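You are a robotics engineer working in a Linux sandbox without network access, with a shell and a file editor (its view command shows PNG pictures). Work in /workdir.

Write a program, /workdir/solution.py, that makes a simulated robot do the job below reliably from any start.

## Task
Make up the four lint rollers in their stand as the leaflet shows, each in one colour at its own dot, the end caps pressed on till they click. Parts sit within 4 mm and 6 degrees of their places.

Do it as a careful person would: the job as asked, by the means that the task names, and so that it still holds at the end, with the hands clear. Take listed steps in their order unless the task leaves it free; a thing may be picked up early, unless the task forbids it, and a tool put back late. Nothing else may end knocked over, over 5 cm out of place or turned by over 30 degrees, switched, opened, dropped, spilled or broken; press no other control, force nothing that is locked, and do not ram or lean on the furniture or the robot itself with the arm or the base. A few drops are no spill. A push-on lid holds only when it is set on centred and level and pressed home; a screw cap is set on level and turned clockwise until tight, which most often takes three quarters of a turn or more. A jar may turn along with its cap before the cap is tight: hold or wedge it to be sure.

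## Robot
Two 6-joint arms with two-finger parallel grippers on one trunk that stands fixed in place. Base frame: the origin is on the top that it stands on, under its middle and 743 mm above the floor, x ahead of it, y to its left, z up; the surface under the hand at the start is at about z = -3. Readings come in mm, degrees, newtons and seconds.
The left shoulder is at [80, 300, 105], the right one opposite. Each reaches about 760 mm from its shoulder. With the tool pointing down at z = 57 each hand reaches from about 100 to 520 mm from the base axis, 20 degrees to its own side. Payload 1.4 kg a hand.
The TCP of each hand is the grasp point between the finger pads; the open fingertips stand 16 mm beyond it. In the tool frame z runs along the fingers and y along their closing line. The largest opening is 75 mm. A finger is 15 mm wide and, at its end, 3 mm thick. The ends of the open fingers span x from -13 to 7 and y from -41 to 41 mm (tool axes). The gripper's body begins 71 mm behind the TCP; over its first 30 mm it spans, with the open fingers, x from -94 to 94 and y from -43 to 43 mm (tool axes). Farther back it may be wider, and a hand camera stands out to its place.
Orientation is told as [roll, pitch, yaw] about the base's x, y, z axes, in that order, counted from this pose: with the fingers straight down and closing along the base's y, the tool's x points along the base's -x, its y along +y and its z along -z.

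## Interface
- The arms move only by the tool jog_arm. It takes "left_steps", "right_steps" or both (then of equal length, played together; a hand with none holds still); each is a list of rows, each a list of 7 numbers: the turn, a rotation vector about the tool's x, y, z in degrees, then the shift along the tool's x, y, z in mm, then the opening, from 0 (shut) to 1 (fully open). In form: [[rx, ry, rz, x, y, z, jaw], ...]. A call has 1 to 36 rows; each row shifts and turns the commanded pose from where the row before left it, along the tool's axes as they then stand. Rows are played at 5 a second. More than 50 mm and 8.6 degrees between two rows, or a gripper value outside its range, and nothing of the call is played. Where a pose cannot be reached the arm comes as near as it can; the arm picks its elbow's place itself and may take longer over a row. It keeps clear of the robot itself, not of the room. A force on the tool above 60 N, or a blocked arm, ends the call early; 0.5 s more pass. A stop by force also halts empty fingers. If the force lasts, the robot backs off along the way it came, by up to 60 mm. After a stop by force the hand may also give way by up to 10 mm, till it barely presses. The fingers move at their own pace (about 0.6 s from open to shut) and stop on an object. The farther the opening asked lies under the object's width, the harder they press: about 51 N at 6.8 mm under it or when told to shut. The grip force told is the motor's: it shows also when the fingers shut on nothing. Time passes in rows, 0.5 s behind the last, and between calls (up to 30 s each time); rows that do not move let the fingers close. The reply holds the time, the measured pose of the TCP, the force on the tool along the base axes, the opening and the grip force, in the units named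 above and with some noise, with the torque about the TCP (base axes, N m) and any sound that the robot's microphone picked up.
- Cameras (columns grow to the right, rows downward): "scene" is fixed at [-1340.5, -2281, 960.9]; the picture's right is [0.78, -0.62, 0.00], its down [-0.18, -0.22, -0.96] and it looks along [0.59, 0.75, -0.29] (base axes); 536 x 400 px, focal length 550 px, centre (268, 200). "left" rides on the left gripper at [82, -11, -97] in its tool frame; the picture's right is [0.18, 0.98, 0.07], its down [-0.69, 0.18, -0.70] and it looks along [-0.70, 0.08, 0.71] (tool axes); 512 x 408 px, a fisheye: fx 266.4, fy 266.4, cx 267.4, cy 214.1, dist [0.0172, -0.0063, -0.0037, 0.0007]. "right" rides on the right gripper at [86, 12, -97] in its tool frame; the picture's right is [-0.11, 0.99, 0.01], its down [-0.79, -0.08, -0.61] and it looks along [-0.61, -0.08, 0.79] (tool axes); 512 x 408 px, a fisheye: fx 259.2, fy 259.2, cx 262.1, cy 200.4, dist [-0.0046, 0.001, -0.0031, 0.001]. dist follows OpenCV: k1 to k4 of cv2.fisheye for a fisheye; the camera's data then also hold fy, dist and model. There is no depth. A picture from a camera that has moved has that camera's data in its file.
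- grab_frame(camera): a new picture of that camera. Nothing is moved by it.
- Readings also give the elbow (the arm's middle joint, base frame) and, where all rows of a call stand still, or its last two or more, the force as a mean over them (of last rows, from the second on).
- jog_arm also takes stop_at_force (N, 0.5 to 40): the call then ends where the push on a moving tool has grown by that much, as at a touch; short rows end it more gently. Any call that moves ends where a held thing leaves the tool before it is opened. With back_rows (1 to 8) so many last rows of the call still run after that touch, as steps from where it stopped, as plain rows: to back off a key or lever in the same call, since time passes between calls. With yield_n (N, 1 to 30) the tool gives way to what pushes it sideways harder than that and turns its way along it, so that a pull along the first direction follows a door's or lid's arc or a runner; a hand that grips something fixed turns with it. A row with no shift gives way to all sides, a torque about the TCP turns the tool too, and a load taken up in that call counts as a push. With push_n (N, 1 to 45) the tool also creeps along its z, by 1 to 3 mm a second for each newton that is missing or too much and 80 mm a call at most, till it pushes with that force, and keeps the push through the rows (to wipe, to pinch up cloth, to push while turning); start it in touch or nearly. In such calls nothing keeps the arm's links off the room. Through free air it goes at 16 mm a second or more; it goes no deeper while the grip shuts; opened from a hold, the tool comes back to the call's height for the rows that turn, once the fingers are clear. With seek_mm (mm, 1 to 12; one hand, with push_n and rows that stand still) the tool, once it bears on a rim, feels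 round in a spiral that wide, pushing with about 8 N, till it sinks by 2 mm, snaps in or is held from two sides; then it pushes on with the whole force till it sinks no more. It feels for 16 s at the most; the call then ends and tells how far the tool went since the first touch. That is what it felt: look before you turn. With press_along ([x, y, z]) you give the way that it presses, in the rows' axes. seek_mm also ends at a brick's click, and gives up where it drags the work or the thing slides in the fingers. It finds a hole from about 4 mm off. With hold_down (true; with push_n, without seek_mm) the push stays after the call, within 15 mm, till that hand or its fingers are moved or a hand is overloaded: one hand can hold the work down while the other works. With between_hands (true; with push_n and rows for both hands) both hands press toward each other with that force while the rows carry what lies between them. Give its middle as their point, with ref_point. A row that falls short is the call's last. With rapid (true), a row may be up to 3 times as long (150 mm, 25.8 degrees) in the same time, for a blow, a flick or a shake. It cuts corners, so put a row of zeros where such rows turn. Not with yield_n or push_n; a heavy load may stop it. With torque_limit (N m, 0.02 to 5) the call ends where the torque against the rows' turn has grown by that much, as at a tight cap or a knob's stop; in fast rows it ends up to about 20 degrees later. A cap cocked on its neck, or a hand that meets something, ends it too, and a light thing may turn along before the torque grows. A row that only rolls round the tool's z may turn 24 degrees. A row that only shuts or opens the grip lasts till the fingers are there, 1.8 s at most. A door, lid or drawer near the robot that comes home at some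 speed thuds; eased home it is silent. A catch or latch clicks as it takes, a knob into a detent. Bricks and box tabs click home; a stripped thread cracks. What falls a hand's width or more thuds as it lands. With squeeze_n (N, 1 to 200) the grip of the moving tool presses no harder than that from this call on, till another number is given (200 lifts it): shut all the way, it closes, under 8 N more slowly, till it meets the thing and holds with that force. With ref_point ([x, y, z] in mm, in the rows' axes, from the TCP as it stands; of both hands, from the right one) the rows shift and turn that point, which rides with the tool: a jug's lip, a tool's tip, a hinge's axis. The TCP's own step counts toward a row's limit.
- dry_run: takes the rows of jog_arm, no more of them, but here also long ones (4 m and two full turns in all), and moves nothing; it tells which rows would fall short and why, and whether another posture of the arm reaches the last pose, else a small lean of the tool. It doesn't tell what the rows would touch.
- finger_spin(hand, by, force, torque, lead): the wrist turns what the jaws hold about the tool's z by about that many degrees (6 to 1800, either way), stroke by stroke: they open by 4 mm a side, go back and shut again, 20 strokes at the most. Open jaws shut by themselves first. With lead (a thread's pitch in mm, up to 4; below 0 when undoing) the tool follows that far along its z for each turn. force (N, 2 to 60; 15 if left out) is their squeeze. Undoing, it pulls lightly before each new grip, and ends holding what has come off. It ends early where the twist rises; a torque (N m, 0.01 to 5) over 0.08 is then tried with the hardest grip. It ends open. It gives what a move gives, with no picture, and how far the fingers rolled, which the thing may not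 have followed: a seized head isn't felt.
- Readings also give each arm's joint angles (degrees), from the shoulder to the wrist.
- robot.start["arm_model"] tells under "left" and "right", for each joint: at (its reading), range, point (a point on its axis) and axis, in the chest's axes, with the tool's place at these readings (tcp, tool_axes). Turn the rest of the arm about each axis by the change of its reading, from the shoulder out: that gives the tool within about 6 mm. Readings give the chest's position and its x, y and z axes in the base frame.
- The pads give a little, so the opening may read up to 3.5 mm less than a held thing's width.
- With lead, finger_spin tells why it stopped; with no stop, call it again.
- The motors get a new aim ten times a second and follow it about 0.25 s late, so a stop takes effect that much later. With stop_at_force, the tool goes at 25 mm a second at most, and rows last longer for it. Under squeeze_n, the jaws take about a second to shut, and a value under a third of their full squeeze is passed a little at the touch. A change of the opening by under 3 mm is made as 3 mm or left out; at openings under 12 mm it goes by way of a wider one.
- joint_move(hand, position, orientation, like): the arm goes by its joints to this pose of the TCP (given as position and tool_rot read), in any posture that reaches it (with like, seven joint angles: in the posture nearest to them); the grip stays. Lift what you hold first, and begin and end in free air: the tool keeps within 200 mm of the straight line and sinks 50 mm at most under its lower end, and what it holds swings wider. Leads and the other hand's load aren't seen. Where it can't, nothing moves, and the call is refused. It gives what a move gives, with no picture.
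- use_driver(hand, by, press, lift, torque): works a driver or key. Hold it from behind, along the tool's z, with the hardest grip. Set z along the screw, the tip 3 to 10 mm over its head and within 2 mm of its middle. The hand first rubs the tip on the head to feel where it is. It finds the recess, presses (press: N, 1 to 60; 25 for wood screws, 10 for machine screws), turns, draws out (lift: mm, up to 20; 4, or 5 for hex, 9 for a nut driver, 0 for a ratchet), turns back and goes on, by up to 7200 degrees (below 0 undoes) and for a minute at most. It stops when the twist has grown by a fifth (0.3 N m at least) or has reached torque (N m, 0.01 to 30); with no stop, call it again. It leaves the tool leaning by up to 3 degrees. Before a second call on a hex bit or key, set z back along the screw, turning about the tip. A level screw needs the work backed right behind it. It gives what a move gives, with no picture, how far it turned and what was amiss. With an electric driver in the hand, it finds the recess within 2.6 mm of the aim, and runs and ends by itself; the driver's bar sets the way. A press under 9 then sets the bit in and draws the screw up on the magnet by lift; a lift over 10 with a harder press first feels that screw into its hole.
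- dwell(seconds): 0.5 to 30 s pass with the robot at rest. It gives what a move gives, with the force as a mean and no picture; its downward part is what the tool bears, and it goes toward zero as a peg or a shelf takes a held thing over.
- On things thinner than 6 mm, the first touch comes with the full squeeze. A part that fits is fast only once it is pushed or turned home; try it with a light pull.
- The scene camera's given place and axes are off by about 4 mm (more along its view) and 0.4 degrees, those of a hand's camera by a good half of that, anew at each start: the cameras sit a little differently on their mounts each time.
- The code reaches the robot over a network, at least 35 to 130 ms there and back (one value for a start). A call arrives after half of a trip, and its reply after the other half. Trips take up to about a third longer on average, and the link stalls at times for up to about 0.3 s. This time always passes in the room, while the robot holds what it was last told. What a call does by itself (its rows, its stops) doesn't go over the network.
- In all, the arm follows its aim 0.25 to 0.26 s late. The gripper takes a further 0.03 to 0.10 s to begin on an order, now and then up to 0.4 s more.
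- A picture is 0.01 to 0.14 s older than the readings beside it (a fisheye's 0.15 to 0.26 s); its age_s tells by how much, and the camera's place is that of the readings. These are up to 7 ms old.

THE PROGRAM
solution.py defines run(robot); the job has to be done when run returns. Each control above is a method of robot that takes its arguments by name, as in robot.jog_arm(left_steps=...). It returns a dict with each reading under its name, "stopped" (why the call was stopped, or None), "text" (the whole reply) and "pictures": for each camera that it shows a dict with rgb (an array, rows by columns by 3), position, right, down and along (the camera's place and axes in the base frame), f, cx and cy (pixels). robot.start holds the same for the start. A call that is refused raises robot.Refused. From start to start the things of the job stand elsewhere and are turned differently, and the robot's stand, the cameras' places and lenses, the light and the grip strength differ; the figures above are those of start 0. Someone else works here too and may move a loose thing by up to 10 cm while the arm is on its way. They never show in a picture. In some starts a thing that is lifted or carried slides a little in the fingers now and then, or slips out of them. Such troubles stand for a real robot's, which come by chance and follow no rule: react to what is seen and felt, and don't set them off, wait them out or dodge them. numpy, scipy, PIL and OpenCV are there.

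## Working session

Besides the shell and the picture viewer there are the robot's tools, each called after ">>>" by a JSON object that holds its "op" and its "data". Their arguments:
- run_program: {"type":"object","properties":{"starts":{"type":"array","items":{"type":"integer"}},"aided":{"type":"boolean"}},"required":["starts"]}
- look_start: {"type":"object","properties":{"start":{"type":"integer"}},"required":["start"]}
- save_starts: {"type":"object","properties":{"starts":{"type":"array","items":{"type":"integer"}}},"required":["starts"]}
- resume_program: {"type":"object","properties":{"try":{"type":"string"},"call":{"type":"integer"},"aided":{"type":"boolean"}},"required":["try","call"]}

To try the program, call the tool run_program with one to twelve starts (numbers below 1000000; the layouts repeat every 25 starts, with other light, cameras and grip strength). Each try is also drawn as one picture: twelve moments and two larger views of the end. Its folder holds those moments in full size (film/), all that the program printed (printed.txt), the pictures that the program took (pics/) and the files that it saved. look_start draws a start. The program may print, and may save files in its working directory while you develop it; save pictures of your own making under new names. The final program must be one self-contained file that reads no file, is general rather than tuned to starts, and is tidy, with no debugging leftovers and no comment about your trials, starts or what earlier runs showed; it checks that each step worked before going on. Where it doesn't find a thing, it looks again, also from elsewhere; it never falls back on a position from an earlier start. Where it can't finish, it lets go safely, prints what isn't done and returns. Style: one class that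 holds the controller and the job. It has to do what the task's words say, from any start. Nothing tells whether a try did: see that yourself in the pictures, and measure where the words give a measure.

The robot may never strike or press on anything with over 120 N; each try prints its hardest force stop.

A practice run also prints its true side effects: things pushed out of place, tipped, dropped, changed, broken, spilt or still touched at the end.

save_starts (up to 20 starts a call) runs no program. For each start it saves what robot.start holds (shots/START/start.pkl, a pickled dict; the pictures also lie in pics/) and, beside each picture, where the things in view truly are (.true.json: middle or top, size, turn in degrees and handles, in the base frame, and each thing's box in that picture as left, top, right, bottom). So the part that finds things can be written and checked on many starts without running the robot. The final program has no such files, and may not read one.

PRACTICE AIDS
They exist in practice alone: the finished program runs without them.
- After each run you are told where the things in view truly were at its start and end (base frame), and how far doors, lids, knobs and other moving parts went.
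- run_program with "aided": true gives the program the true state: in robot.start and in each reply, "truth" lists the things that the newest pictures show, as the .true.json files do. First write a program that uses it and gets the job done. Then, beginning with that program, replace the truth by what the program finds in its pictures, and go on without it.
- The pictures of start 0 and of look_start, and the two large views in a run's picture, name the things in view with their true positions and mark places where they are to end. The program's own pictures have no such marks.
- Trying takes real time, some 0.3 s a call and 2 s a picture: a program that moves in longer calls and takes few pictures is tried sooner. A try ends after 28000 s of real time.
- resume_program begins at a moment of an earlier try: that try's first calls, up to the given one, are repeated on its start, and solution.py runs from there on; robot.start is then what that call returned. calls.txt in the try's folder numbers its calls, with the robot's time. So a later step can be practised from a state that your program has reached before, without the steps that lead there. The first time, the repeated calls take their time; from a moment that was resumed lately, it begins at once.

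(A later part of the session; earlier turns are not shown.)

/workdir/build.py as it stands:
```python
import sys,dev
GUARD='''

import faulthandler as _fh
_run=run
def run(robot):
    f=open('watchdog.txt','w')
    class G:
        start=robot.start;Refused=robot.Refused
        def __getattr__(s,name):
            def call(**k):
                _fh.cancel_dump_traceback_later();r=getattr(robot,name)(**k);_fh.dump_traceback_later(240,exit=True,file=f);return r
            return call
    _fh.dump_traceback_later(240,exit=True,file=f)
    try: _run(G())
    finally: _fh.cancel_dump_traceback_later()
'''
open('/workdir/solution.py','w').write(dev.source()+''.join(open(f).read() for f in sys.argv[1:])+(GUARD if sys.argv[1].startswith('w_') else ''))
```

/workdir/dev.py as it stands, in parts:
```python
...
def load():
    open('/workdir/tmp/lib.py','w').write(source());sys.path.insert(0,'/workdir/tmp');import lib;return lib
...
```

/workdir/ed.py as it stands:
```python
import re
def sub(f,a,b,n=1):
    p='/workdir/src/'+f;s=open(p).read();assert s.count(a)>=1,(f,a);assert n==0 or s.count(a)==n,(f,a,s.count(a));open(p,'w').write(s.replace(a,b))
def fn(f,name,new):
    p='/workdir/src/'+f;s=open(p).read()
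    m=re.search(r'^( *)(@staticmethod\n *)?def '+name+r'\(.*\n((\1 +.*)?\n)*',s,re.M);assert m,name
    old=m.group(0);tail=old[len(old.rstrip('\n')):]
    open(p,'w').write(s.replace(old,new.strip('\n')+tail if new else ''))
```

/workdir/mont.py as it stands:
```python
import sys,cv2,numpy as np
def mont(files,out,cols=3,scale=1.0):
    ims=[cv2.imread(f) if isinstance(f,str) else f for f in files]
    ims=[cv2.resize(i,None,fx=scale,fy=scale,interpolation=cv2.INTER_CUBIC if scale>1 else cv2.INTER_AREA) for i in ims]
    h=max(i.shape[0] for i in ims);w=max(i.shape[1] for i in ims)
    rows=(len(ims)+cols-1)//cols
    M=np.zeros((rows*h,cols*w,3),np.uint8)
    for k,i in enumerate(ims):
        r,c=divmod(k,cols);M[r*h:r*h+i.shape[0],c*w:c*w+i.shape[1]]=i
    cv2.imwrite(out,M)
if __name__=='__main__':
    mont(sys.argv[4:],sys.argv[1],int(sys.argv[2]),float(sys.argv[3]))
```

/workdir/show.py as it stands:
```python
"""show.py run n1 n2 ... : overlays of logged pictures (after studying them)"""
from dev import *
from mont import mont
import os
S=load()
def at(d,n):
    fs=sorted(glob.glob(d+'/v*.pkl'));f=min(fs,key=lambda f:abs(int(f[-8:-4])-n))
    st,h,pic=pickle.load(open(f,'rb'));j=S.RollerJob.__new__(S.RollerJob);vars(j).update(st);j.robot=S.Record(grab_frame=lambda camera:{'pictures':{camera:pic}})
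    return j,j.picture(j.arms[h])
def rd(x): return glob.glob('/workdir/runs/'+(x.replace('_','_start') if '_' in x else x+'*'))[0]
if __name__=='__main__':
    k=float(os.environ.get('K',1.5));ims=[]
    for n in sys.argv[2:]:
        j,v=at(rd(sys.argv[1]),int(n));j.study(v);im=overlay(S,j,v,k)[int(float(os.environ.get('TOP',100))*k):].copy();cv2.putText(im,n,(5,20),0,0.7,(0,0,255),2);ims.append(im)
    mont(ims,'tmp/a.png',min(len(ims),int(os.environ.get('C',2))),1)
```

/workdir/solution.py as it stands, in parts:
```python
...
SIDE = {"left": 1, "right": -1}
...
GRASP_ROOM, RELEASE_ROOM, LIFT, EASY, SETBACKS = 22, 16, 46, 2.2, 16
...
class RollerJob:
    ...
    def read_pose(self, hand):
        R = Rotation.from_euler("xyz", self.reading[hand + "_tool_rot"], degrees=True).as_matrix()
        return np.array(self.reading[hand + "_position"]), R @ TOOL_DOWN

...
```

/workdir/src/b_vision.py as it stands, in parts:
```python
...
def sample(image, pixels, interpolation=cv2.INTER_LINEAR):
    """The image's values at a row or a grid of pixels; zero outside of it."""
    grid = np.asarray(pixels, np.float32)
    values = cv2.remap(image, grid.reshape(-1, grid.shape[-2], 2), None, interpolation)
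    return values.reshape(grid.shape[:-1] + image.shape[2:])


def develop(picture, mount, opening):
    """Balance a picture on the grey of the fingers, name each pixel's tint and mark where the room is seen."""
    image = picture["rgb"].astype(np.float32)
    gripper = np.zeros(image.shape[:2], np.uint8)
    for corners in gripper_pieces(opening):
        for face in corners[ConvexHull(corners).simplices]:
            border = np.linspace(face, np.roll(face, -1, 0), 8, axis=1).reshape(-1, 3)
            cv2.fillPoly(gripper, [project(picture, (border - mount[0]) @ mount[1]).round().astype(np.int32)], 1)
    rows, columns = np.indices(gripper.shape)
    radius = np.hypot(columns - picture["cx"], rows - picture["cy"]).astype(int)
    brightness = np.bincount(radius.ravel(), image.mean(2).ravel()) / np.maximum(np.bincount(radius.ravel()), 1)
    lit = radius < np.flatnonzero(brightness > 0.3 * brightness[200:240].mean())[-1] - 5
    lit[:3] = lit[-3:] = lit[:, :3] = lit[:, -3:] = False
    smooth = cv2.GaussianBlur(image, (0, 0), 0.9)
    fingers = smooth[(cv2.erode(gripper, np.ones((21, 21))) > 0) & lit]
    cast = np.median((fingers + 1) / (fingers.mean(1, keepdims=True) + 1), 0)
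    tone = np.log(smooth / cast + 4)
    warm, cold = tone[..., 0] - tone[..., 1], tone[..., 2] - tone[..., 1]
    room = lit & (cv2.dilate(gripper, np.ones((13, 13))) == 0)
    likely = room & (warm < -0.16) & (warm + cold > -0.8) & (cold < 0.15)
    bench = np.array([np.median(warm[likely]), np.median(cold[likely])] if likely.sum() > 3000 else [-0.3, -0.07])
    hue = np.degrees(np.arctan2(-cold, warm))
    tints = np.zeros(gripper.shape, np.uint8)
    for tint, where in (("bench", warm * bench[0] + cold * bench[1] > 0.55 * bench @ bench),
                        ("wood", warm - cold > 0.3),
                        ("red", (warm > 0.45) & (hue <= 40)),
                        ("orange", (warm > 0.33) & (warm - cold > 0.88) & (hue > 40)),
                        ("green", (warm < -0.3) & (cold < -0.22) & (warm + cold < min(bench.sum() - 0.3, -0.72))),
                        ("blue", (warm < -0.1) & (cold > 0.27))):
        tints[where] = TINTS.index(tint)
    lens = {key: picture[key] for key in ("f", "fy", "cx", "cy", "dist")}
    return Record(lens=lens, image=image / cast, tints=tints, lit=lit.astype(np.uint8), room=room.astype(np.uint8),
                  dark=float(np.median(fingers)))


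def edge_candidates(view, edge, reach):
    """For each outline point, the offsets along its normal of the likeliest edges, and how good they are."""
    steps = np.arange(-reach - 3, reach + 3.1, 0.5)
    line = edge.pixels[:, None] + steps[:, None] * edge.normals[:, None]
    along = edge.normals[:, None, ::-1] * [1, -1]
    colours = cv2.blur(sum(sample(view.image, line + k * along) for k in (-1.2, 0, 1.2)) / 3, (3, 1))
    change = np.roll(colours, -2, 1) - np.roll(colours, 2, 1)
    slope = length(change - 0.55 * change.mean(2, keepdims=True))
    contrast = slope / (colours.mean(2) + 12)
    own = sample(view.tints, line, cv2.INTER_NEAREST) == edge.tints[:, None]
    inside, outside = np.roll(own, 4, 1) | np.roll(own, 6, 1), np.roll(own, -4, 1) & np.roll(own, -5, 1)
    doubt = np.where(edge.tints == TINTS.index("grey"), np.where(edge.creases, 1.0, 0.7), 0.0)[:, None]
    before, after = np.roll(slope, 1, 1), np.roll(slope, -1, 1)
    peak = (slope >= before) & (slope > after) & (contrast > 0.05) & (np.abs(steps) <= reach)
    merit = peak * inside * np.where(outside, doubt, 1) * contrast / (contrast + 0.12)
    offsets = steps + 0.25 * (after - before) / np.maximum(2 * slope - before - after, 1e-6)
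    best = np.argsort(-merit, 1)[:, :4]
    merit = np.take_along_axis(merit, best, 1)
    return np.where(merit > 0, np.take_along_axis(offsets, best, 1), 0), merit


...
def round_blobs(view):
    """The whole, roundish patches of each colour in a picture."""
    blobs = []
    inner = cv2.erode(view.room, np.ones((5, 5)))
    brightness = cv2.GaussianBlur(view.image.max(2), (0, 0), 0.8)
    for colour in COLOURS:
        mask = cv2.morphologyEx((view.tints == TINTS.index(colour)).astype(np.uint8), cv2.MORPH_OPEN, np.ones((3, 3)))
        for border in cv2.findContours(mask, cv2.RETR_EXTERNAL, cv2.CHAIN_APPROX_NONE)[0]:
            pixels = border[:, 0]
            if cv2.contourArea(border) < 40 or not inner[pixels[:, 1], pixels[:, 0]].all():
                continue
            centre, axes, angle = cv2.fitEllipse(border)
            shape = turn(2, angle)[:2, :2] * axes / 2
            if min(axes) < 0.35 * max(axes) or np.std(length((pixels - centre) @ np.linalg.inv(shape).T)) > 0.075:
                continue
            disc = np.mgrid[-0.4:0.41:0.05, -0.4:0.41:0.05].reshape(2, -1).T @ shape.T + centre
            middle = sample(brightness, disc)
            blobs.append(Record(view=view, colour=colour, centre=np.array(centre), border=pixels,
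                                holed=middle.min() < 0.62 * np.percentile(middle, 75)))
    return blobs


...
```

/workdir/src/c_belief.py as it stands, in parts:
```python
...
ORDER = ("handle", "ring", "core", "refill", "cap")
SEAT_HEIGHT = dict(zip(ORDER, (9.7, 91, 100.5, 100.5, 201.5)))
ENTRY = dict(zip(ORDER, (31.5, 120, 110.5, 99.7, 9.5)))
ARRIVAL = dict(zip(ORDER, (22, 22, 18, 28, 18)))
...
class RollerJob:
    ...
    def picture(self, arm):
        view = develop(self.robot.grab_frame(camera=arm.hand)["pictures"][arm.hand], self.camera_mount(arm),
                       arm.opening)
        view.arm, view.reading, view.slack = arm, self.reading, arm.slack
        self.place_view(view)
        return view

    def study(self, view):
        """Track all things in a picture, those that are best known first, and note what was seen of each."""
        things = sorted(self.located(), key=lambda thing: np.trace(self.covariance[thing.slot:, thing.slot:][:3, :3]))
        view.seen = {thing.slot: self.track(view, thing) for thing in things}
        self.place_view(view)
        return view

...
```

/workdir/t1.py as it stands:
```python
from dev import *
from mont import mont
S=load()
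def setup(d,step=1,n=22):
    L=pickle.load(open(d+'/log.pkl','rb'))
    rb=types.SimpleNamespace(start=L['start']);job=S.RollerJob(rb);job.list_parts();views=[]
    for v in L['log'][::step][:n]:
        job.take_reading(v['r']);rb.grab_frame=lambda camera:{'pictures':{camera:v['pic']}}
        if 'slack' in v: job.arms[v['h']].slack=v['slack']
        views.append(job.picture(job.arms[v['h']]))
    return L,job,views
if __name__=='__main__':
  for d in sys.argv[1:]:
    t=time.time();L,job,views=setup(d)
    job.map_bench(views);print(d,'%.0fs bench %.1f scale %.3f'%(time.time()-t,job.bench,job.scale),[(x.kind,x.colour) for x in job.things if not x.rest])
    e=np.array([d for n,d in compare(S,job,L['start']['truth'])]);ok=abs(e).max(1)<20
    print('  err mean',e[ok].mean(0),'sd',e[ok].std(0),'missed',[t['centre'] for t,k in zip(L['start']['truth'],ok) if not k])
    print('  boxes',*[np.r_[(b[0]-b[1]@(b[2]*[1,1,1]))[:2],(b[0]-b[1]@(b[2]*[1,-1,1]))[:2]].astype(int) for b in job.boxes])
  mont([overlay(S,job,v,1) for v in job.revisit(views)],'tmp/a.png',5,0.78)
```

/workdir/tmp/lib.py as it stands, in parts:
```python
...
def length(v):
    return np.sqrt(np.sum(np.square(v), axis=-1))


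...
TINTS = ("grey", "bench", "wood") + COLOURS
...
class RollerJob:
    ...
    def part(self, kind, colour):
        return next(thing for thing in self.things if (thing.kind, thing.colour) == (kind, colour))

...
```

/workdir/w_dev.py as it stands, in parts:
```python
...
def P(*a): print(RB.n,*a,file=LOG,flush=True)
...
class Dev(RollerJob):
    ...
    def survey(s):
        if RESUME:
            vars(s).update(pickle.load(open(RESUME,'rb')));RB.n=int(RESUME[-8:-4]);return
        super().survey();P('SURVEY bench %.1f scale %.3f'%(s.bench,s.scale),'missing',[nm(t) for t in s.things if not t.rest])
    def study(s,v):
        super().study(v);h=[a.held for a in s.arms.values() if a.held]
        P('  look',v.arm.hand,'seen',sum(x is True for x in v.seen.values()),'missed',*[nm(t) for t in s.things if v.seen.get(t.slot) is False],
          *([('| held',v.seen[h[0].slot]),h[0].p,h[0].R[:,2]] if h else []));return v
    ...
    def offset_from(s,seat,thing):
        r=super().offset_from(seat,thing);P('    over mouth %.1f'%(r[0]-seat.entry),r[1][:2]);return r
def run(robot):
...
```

View /workdir/tmp/a.png

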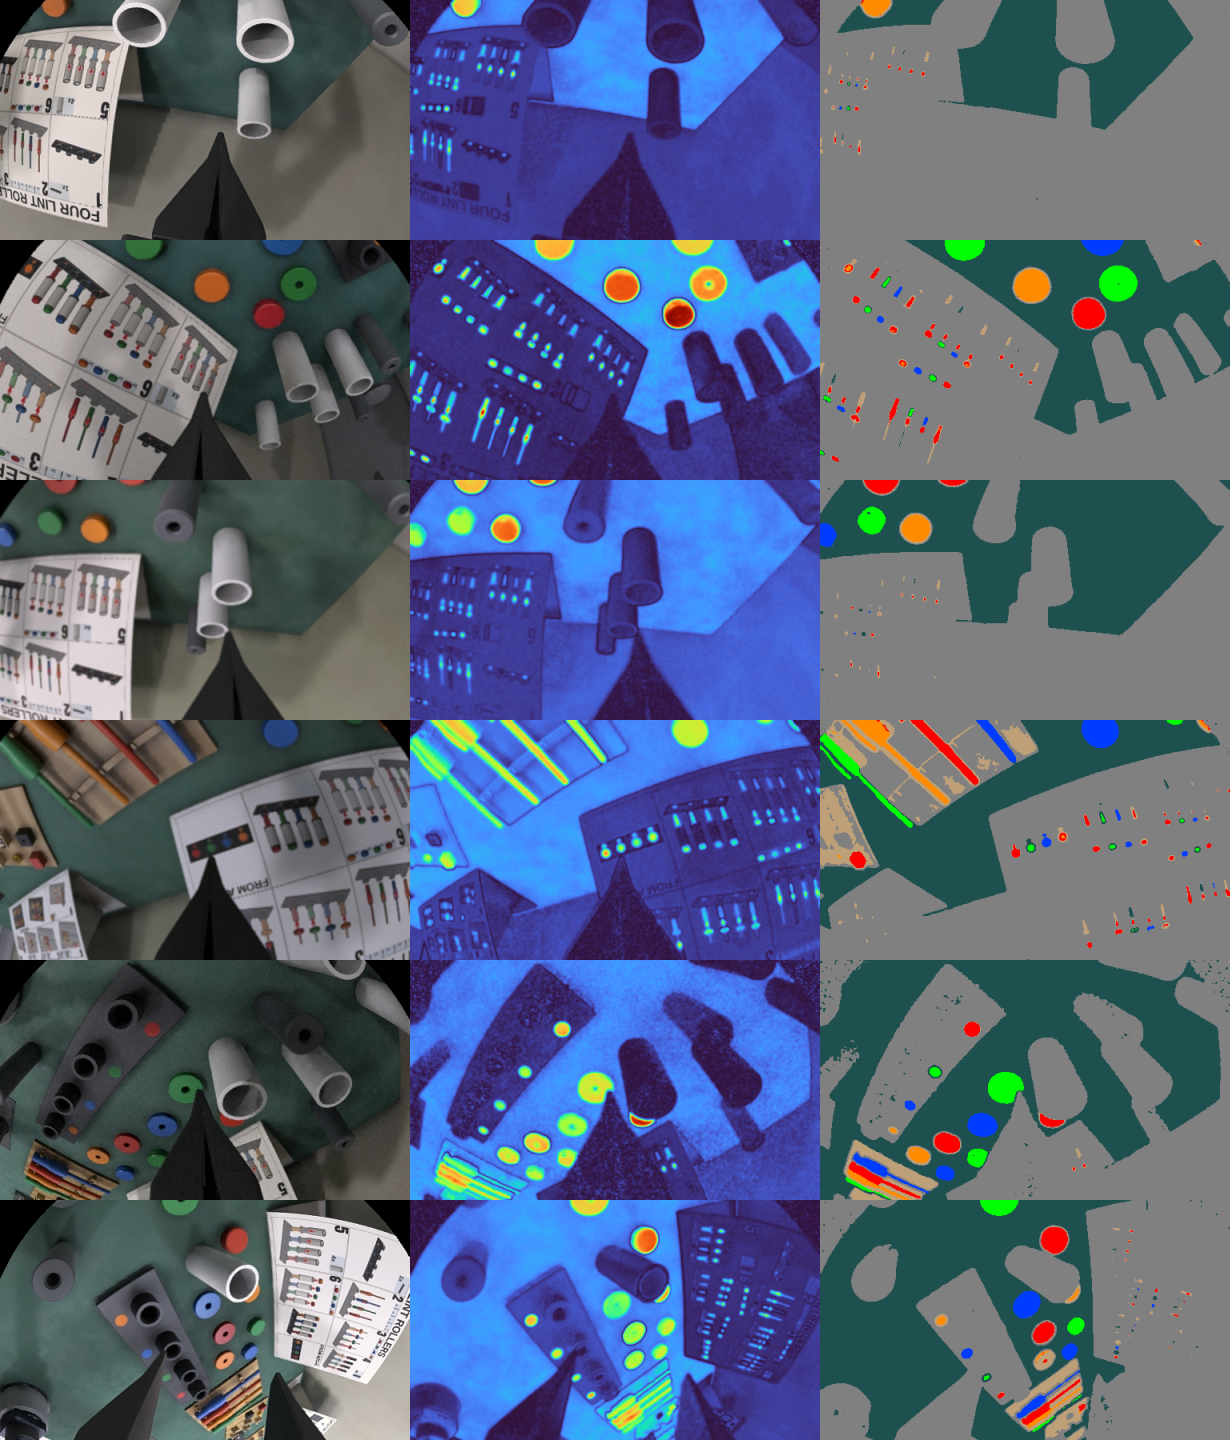

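```bash
cd /workdir && export OMP_NUM_THREADS=1 && python - <<'EOF'
from ed import *
s=open('src/b_vision.py').read()
a=s.index("    hue = np.degrees(np.arctan2(-cold, warm))");b=s.index("def edge_candidates")
s=s[:a]+'''    hue = np.degrees(np.arctan2(-cold, warm))
    vivid = length(np.diff(np.sqrt(smooth / cast + 3), axis=2))
    vivid /= np.clip(np.median(vivid[likely]), 0.9, 1.7) if likely.sum() > 3000 else 1.2
    tints = np.zeros(gripper.shape, np.uint8)
    for tint, where in (("bench", warm * bench[0] + cold * bench[1] > 0.55 * bench @ bench),
                        ("wood", warm - cold > 0.3),
                        ("red", (np.abs(hue) <= 38) & ((warm > 0.45) | (vivid > 1.9))),
                        ("orange", (hue > 38) & (warm > 0.3) & (warm - cold > 0.88)),
                        ("green", (hue > 110) & (hue < 170) & (vivid > 1.65)),
                        ("green", (warm < -0.3) & (cold < -0.22) & (warm + cold < min(bench.sum() - 0.36, -0.78))),
                        ("blue", (hue < -100) & (hue > -170) & ((cold > 0.3) | (vivid > 1.6)))):
        tints[where] = TINTS.index(tint)
    paints = np.where((tints == TINTS.index("wood")) & (vivid > 1.5), np.uint8(TINTS.index("orange")), tints)
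    lens = {key: picture[key] for key in ("f", "fy", "cx", "cy", "dist")}
    return Record(lens=lens, image=image / cast, tints=tints, paints=paints, vivid=vivid, lit=lit.astype(np.uint8),
                  room=room.astype(np.uint8), dark=float(np.median(fingers)))


'''+s[b:]
open('src/b_vision.py','w').write(s)
sub('b_vision.py','''name each pixel's tint and mark where the room is seen."""''','''name each pixel's tint and mark where the room is seen.

    Glossy orange looks like wood: the tints count it as wood, the paints as orange.
    """''')
sub('b_vision.py','''    own = sample(view.tints, line, cv2.INTER_NEAREST) == edge.tints[:, None]
    inside, outside = np.roll(own, 4, 1) | np.roll(own, 6, 1), np.roll(own, -4, 1) & np.roll(own, -5, 1)
    doubt = np.where(edge.tints == TINTS.index("grey"), np.where(edge.creases, 1.0, 0.7), 0.0)[:, None]
''','''    own, vivid = sample(view.paints, line, cv2.INTER_NEAREST) == edge.tints[:, None], sample(view.vivid, line)
    inside, outside = np.roll(own, 4, 1) | np.roll(own, 6, 1), np.roll(own, -4, 1) & np.roll(own, -5, 1)
    doubt = np.where(edge.tints[:, None] == TINTS.index("grey"), np.where(edge.creases, 1.0, 0.7)[:, None],
                     np.roll(vivid, -5, 1) < 0.75 * np.roll(vivid, 5, 1))
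''')
sub('b_vision.py','''mask = cv2.morphologyEx((view.tints == TINTS.index(colour))''','''mask = cv2.morphologyEx((view.paints == TINTS.index(colour))''')
sub('c_belief.py','(9.7, 91, 100.5, 100.5, 201.5)','(11.8, 91, 100.5, 100.5, 201.5)')
sub('c_belief.py','(31.5, 120, 110.5','(29.4, 120, 110.5')
EOF
timeout 500 python t1.py runs/009_start0 runs/009_start4 runs/005_start1 runs/005_start2 runs/017_start1; python - <<'EOF'
from show import *
for n in (276,288,300,314):
    j,v=at(rd('017_1'),n);j.study(v);print([(t.colour,t.kind) for t in j.things if v.seen[t.slot] is False],v.seen[j.part('ring','orange').slot])
EOF
```

```text
runs/009_start0 13s bench -4.9 scale 1.037 [('stand', 'black')]
  err mean [-2.74  6.43 -2.35] sd [6.39 2.93 0.93] missed [[207.0, -141.0, 19.0]]
  boxes [ 448 -400  471   31] [ 616 -939  714  653]
runs/009_start4 7s bench -3.6 scale 0.959 []
  err mean [-3.96  5.93 -0.78] sd [2.12 1.73 0.99] missed []
  boxes [ 480 -926  495 -638] [ 508 -391  530   40] [ 692 -643  771  650]
runs/005_start1 11s bench -2.7 scale 1.039 [('cap', 'red'), ('refill', 'grey'), ('refill', 'grey'), ('refill', 'grey')]
  err mean [-0.05 -5.5  -1.68] sd [3.41 2.21 0.85] missed [[150.0, 241.0, 51.0], [277.0, 287.0, 51.0], [391.0, 368.0, 51.0]]
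  boxes [ 409 -934  432 -639] [ 455 -348  489   89] [ 632 -693  748  633] [ 671 -777  629 -581] [446 286 546 527]
runs/005_start2 14s bench -2.2 scale 1.030 [('core', 'grey'), ('refill', 'grey')]
  err mean [ 4.87 -4.71 -1.38] sd [3.59 1.72 0.56] missed [[343.0, 268.0, 51.0]]
  boxes [ 526 -909  530 -673] [ 535 -377  543   54] [ 739 -906  753  689]
runs/017_start1 8s bench -4.6 scale 1.033 []
  err mean [-0.43 -6.07 -3.2 ] sd [3.77 1.52 0.89] missed []
  boxes [ 406 -934  428 -647] [ 452 -340  486   86] [ 629 -725  725  646]
[] True
[] True
[] True
[] True
```

```bash
cd /workdir && export OMP_NUM_THREADS=1 && cat > mk.sh <<'EOF'
#!/bin/bash
# mk.sh [run_start call] : build the logging version, optionally resuming from a checkpoint
cd /workdir; python build.py w_dev.py
[ -n "$1" ] && sed -i "s#RESUME=None#RESUME='/workdir/runs/$1/c$(printf %04d $2).pkl'#" solution.py
[ -n "$SB" ] && sed -i "s#SETBACKS=3;#SETBACKS=$SB;#" solution.py
python -c "import solution" && grep -o "SETBACKS=.*" solution.py
EOF
chmod +x mk.sh; ./mk.sh 017_start1 276
```

```text
SETBACKS=3;RESUME='/workdir/runs/017_start1/c0276.pkl'
```

>>> {"op": "resume_program", "data": {"try": "017_start1", "call": 276, "aided": true}}

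```text
start 1: the program crashed; ended at 350 s after 0 calls; force stops 0; side effects: none; picture: runs/018_start1/film.png
truly, at the start (base frame, mm): roller stand middle [211.0, -31.0, 20.0], turned 89.0 degrees; orange roller handle middle [286.0, -417.0, 25.0], turned -92.0 degrees; orange guard ring middle [316.0, -201.0, 4.0], turned -111.0 degrees; roller core middle [529.0, 203.0, 51.0], turned 5.0 degrees; sticky refill middle [341.0, 130.0, 51.0], turned 90.0 degrees; blue roller handle middle [291.0, -307.0, 25.0], turned -92.0 degrees; blue guard ring middle [363.0, -31.0, 4.0], turned -93.0 degrees; roller core middle [150.0, 241.0, 51.0], turned -60.0 degrees; sticky refill middle [277.0, 287.0, 51.0], turned 62.0 degrees; green roller handle middle [283.0, -470.0, 25.0], turned -92.0 degrees; green guard ring middle [339.0, 53.0, 4.0], turned -103.0 degrees; roller core middle [322.0, 214.0, 51.0], turned -91.0 degrees; sticky refill middle [391.0, 368.0, 51.0], turned -40.0 degrees; red roller handle middle [288.0, -362.0, 25.0], turned -92.0 degrees; red guard ring middle [343.0, -118.0, 4.0], turned -30.0 degrees; roller core middle [109.0, -55.0, 51.0], turned 135.0 degrees
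truly, at the end (base frame, mm): roller stand middle [211.0, -31.0, 20.0], turned 89.0 degrees; orange roller handle middle [201.0, -154.0, 120.0], turned -38.0 degrees; orange guard ring middle [316.0, -201.0, 4.0], turned -111.0 degrees; roller core middle [529.0, 203.0, 51.0], turned 5.0 degrees; sticky refill middle [341.0, 130.0, 51.0], turned 90.0 degrees; blue roller handle middle [202.0, -72.0, 120.0], turned -48.0 degrees; blue guard ring middle [363.0, -31.0, 4.0], turned -93.0 degrees; roller core middle [150.0, 241.0, 51.0], turned -60.0 degrees; sticky refill middle [277.0, 287.0, 51.0], turned 62.0 degrees; green roller handle middle [204.0, 11.0, 120.0], turned -30.0 degrees; green guard ring middle [339.0, 53.0, 4.0], turned -103.0 degrees; roller core middle [322.0, 214.0, 51.0], turned -91.0 degrees; sticky refill middle [391.0, 368.0, 51.0], turned -40.0 degrees; red roller handle middle [205.0, 93.0, 120.0], turned -7.0 degrees; red guard ring middle [343.0, -118.0, 4.0], turned -30.0 degrees; roller core middle [109.0, -55.0, 51.0], turned 135.0 degrees
Traceback (most recent call last):
  File "solution.py", line 1739, in run
    try: _run(G())
         ~~~~^^^^^
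  File "solution.py", line 1722, in run
    j=Dev(RB)
  File "solution.py", line 649, in __init__
    picture = robot.start["pictures"][hand]
              ~~~~~~~~~~~~~~~~~~~~~~~^^^^^^
KeyError: 'left'
```

```bash
cd /workdir && ls runs | tail -1; grep -E 'MOVE|SETB|placed|!!|END|Error' runs/018*/log.txt | cut -c1-170
```

```text
018_start1
```

```bash
cd /workdir && export OMP_NUM_THREADS=1 && python - <<'EOF'
s=open('w_dev.py').read()
s=s.replace("vars(s).update(pickle.load(open(RESUME,'rb')));RB.n=int(RESUME[-8:-4]);return","return")
s=s.replace("    j=Dev(RB)\n","""    if RESUME:
        import base64,zlib
        j=Dev.__new__(Dev);j.robot=RB;vars(j).update(pickle.loads(zlib.decompress(base64.b64decode(CKPT))));RB.n=int(RESUME[-8:-4])
        P('RESUME',[j.read_pose(h)[0]-robot.start[h+'_position'] for h in SIDE if h+'_position' in robot.start])
    else: j=Dev(RB)
""")
open('w_dev.py','w').write(s)
s=open('mk.sh').read()
s=s.replace('''[ -n "$SB" ]''','''[ -n "$1" ] && python -c "import base64,zlib;print('CKPT=%r'%base64.b64encode(zlib.compress(open('runs/$1/c%04d.pkl'%$2,'rb').read())))" >> solution.py
[ -n "$SB" ]''').replace('grep -o "SETBACKS=.*"','grep -o "SETBACKS=[0-9]*;.*"')
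open('mk.sh','w').write(s)
EOF
./mk.sh 017_start1 276
```

```text
SETBACKS=3;RESUME='/workdir/runs/017_start1/c0276.pkl'
```

>>> {"op": "resume_program", "data": {"try": "017_start1", "call": 276, "aided": true}}

```text
start 1: the program ran to its end; ended at 1270 s after 688 calls; force stops 0; side effects: none; picture: runs/019_start1/film.png
truly, at the start (base frame, mm): roller stand middle [211.0, -31.0, 20.0], turned 89.0 degrees; orange roller handle middle [286.0, -417.0, 25.0], turned -92.0 degrees; orange guard ring middle [316.0, -201.0, 4.0], turned -111.0 degrees; roller core middle [529.0, 203.0, 51.0], turned 5.0 degrees; sticky refill middle [341.0, 130.0, 51.0], turned 90.0 degrees; blue roller handle middle [291.0, -307.0, 25.0], turned -92.0 degrees; blue guard ring middle [363.0, -31.0, 4.0], turned -93.0 degrees; roller core middle [150.0, 241.0, 51.0], turned -60.0 degrees; sticky refill middle [277.0, 287.0, 51.0], turned 62.0 degrees; green roller handle middle [283.0, -470.0, 25.0], turned -92.0 degrees; green guard ring middle [339.0, 53.0, 4.0], turned -103.0 degrees; roller core middle [322.0, 214.0, 51.0], turned -91.0 degrees; sticky refill middle [391.0, 368.0, 51.0], turned -40.0 degrees; red roller handle middle [288.0, -362.0, 25.0], turned -92.0 degrees; red guard ring middle [343.0, -118.0, 4.0], turned -30.0 degrees; roller core middle [109.0, -55.0, 51.0], turned 135.0 degrees
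truly, at the end (base frame, mm): roller stand middle [211.0, -31.0, 20.0], turned 89.0 degrees; orange roller handle middle [200.0, -154.0, 120.0], turned -38.0 degrees; orange guard ring middle [201.0, -154.0, 110.0], turned -74.0 degrees; roller core middle [202.0, -72.0, 168.0], turned -105.0 degrees; sticky refill middle [201.0, -72.0, 168.0], turned 49.0 degrees; blue roller handle middle [202.0, -72.0, 120.0], turned -46.0 degrees; blue guard ring middle [202.0, -73.0, 110.0], turned -145.0 degrees; sticky refill middle [201.0, -155.0, 168.0], turned 60.0 degrees; green roller handle middle [204.0, 10.0, 120.0], turned -31.0 degrees; green guard ring middle [204.0, 10.0, 110.0], turned -106.0 degrees; sticky refill middle [204.0, 11.0, 168.0], turned -123.0 degrees; red roller handle middle [205.0, 93.0, 120.0], turned -6.0 degrees; red guard ring middle [205.0, 92.0, 110.0], turned 0.0 degrees; roller core middle [204.0, 11.0, 168.0], turned 143.0 degrees; sticky refill middle [206.0, 92.0, 168.0], turned 161.0 degrees; orange end cap middle [201.0, -154.0, 232.0], turned 59.0 degrees
Setback: the orange cap does not sit in its seat
Setback: the red cap does not sit in its seat
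Setback: the blue cap does not sit in its seat
Setback: the green cap does not sit in its seat
Stopped: the green cap does not sit in its seat
```

```bash
cd /workdir; grep -E 'RESUME|MOVE|SETB|placed|!!|END|Error' runs/019*/log.txt | cut -c1-170
```

```text
276 RESUME [array([0. , 0.3, 0.2]), array([0.3, 0.1, 0. ])]
276 MOVE t=350 real=0 oring right ('ring', 'orange') merit 2.8 lean 40 h 19 slide 40 [ 313. -208.   -1.] [ 45. -44.  39.  56.  -2.  -2.]
321  placed 0.5491550397955746 [-0.61  0.11  0.  ] tilt 1.0
321 MOVE t=409 real=60 gring right ('ring', 'green') merit 2.9 lean 35 h 19 slide 40 [339.  45.  -2.] [64. -8. 18. 46. -3. -3.]
361  placed 0.09360015035951091 [-0.4  -0.32  0.  ] tilt 0.3
361 MOVE t=462 real=111 bring right ('ring', 'blue') merit 2.9 lean 45 h 18 slide 10 [362. -39.  -2.] [ 75. -26.  39.  46.  36.  47.]
399  placed -0.37845521175759955 [-0.26 -0.07 -0.  ] tilt 1.1
399 MOVE t=516 real=170 rring left ('ring', 'red') merit 3.1 lean 45 h 18 slide 10 [ 341. -125.   -2.] [-57. -37.  46.  36.  -4.  -4.]
439  placed 0.3204284473654497 [-0.32  0.32  0.  ] tilt 0.5
439 MOVE t=568 real=230 gcore1 left ('core', 'blue') merit 4.1 lean 42 h 62 slide 0 [532. 194.  -3.] [-66.   1.   9.  39.  11.  12.]
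479  placed 1.8040588164845088 [-0.17 -0.19  0.  ] tilt 0.8
479 MOVE t=624 real=296 gcore0 left ('core', 'red') merit 4.0 lean 42 h 78 slide 0 [326. 208.  -3.] [-56. -30.  28.  50.  -3.  -3.]
519  placed 0.8127323010162162 [ 0.41 -1.05 -0.01] tilt 0.4
519 MOVE t=678 real=365 gcore3 right ('core', 'green') merit 4.0 lean 42 h 78 slide 0 [109. -58.  -2.] [ 64. -13.  18.  43.  -3.  -3.]
558  placed 1.5940019379988564 [-0.12 -0.12  0.  ] tilt 0.5
558 MOVE t=728 real=444 gcore2 right ('core', 'orange') merit 3.8 lean 50 h 62 slide 0 [153. 238.  -2.] [ 43. -52.  43.  50.  -4.  -3.]
602  placed 1.8505112276596545 [ 0.23 -0.38 -0.  ] tilt 0.5
602 MOVE t=793 real=536 grefill3 left ('refill', 'blue') merit 4.1 lean 42 h 78 slide 0 [343. 123.  -3.] [-69.   1.   5.  42.   2.   2.]
644  placed 0.6456114389164707 [-0.67  0.16  0.01] tilt 0.3
644 MOVE t=848 real=627 grefill2 right ('refill', 'orange') merit 4.1 lean 50 h 62 slide 0 [282. 282.  -3.] [ 42. -52.  42.  50.  -5.  -4.]
692  placed 0.9498654286292882 [ 0.46 -1.08  0.  ] tilt 0.5
692 MOVE t=919 real=761 grefill1 left ('refill', 'green') merit 4.2 lean 42 h 78 slide 0 [397. 361.  -3.] [-61. -15.  19.  44.   8.   8.]
736  placed 1.2924894033492609 [ 0.23  0.63 -0.01] tilt 0.5
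736 MOVE t=976 real=875 grefill0 left ('refill', 'red') merit 4.4 lean 50 h 62 slide 0 [406. 209.  -3.] [-57. -38.  40.  38.  -3.  -4.]
802  placed 1.047774409421612 [ 0.93 -0.08 -0.01] tilt 0.3
802 MOVE t=1057 real=1096 ocap left ('cap', 'orange') merit 4.5 lean 40 h 20 slide 0 [434. -17.  -4.] [-73.  23. -34.  60.  -0.  -1.]
844 SETBACK the orange cap does not sit in its seat ['carry_out', 'carry_out', 'set_down']
844 MOVE t=1108 real=1169 rcap left ('cap', 'red') merit 4.6 lean 35 h 20 slide 0 [433.  61.  -4.] [-55. -21.   9.  67.  -2.  -3.]
883 SETBACK the red cap does not sit in its seat ['carry_out', 'carry_out', 'set_down']
883 MOVE t=1163 real=1246 bcap right ('cap', 'blue') merit 4.6 lean 35 h 20 slide 0 [ 391. -223.   -3.] [ 57. -19.   8.  67.  -1.  -1.]
923 SETBACK the blue cap does not sit in its seat ['carry_out', 'carry_out', 'set_down']
923 MOVE t=1214 real=1335 gcap left ('cap', 'green') merit 4.6 lean 35 h 20 slide 0 [ 414. -119.   -4.] [-64.  -7.  -1.  63.  -1.  -2.]
962 SETBACK the green cap does not sit in its seat ['carry_out', 'carry_out', 'set_down']
964 END real=1408
```

```bash
cd /workdir && export OMP_NUM_THREADS=1 && awk '$1>=750 && $1<=844' runs/019_start1/log.txt | grep -v 'glide' | uniq | cut -c1-110 | sed 's/  */ /g; s/over mouth/om/; s/missed//' | tr '\n' ';'; echo;  awk '$1>=833 && $1<=844' runs/019_start1/log.txt | grep glide; K=2 TOP=60 python show.py 019_1 843 844
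```

```text
752 look left seen 3  ('| held', True) [45.07 -0.11 39.91] [-0.77 -0.01 -0.64];757 look left seen 7  ('| held', True) [45.07 -0.15 39.96] [-0.77 -0.01 -0.64];760 look left seen 7  ('| held', True) [45.09 -0.16 39.95] [-0.77 -0.01 -0.64];761 look right seen 7  ('| held', True) [45.02 -0.14 40.04] [-0.76 -0.01 -0.64];763 om 3.1 [0.58 0.89];765 om 0.3 [-1.07 1.51];767 om 0.5 [-0.81 0.58];769 om 1.3 [0.19 1.1 ];771 om 0.5 [-0.15 -0.94];773 om 0.7 [-0.56 -0.28];774 om -12.6 [-1.25 0.53];775 look left seen 6  ('| held', True) [44.98 -0.16 40.08] [-0.76 -0.01 -0.65];776 look right seen 8  ('| held', True) [42.68 -1.69 41.01] [-0.75 -0.01 -0.66];776 om -11.7 [-0.96 -4.88];779 look left seen 7  ('| held', True) [44.21 -0.1 40.75] [-0.75 -0.01 -0.66];780 look right seen 7  ('| held', True) [44.21 -0.14 40.8 ] [-0.75 -0.01 -0.66];782 om 3.0 [ 1.03 -2.63];784 om 3.2 [ 1.2 -1.4];786 om 3.1 [-0.41 1.09];788 om 3.1 [-0.74 0.52];790 om 3.2 [0.08 0.14];791 om -7.5 [ 1.94 -2.64];792 look left seen 6  ('| held', True) [44.08 -0.34 40.87] [-0.75 -0. -0.66];793 look right seen 8  ('| held', True) [43.95 -0.31 41.02] [-0.75 -0. -0.66];793 om -7.2 [ 0.45 -2.71];798 jaws [65.7] 65.5 0.1;801 look left seen 11 ;802 look right seen 7 ;802 om -102.2 [ 0.93 -0.08];802 placed 1.047774409421612 [ 0.93 -0.08 -0.01] tilt 0.3;802 MOVE t=1057 real=1096 ocap left ('cap', 'orange') merit 4.5 lean 40 h 20 slide 0 [434. -17. -4.] [-73. 2;810 look left seen 4 ;814 look left seen 4 ;817 jaws [ 0 30] 43.3 27.4;820 look left seen 4  ('| held', True) [ 8.91 -0.49 18.45] [-0.65 0.01 -0.76];826 look left seen 5  ('| held', True) [ 9.02 -0.48 18.28] [-0.65 0.01 -0.76];830 look left seen 5  ('| held', True) [ 9.08 -0.46 18.17] [-0.65 0.01 -0.76];831 look right seen 0  ('| held', None) [ 9.08 -0.46 18.17]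 [-0.65 0.01 -0.76];833 om 3.2 [3.13 0.21];835 om 3.7 [ 0.72 -0.19];836 om -4.1 [ 1.11 -1.81];837 look left seen 4  ('| held', True) [ 9.18 -0.47 18. ] [-0.65 0.01 -0.76];838 look right seen 0  ('| held', None) [ 9.18 -0.47 18. ] [-0.65 0.01 -0.76];838 om -4.8 [0.15 0.29];840 jaws [59.49] 59.3 0.0;843 look left seen 4 ;844 look right seen 0 ;844 om -6.0 [-0.19 0.3 ];844 SETBACK the orange cap does not sit in its seat ['carry_out', 'carry_out', 'set_down'];844 MOVE t=1108 real=1169 rcap left ('cap', 'red') merit 4.6 lean 35 h 20 slide 0 [433. 61. -4.] [-55. -21. ;
833    glide [ 199.2 -153.9  251.8] err [3.1 0.3 0.2] F [1.3, -3.6, 3.2]
834    glide [ 203.1 -152.7  259.8] err [-1.4 -2.4  2.1] F [-1.4, 4.4, -3.6]
835    glide [ 197.7 -154.   251.8] err [ 2.3 -0.   0.7] F [1.7, -4.4, 3.2]
836    glide [ 199.8 -154.1  239. ] err [ 0.3 -1.2  5.7] F [1.0, -3.8, 4.1]
839    glide [ 200.7 -155.9  237.9] err [ 0.1 -2.5  5.3] F [-1.2, 2.8, -1.7]
841    glide [ 193.  -136.1  269.2] err [-0.4  0.8  2.6] F [0.4, -0.2, -1.4]
```

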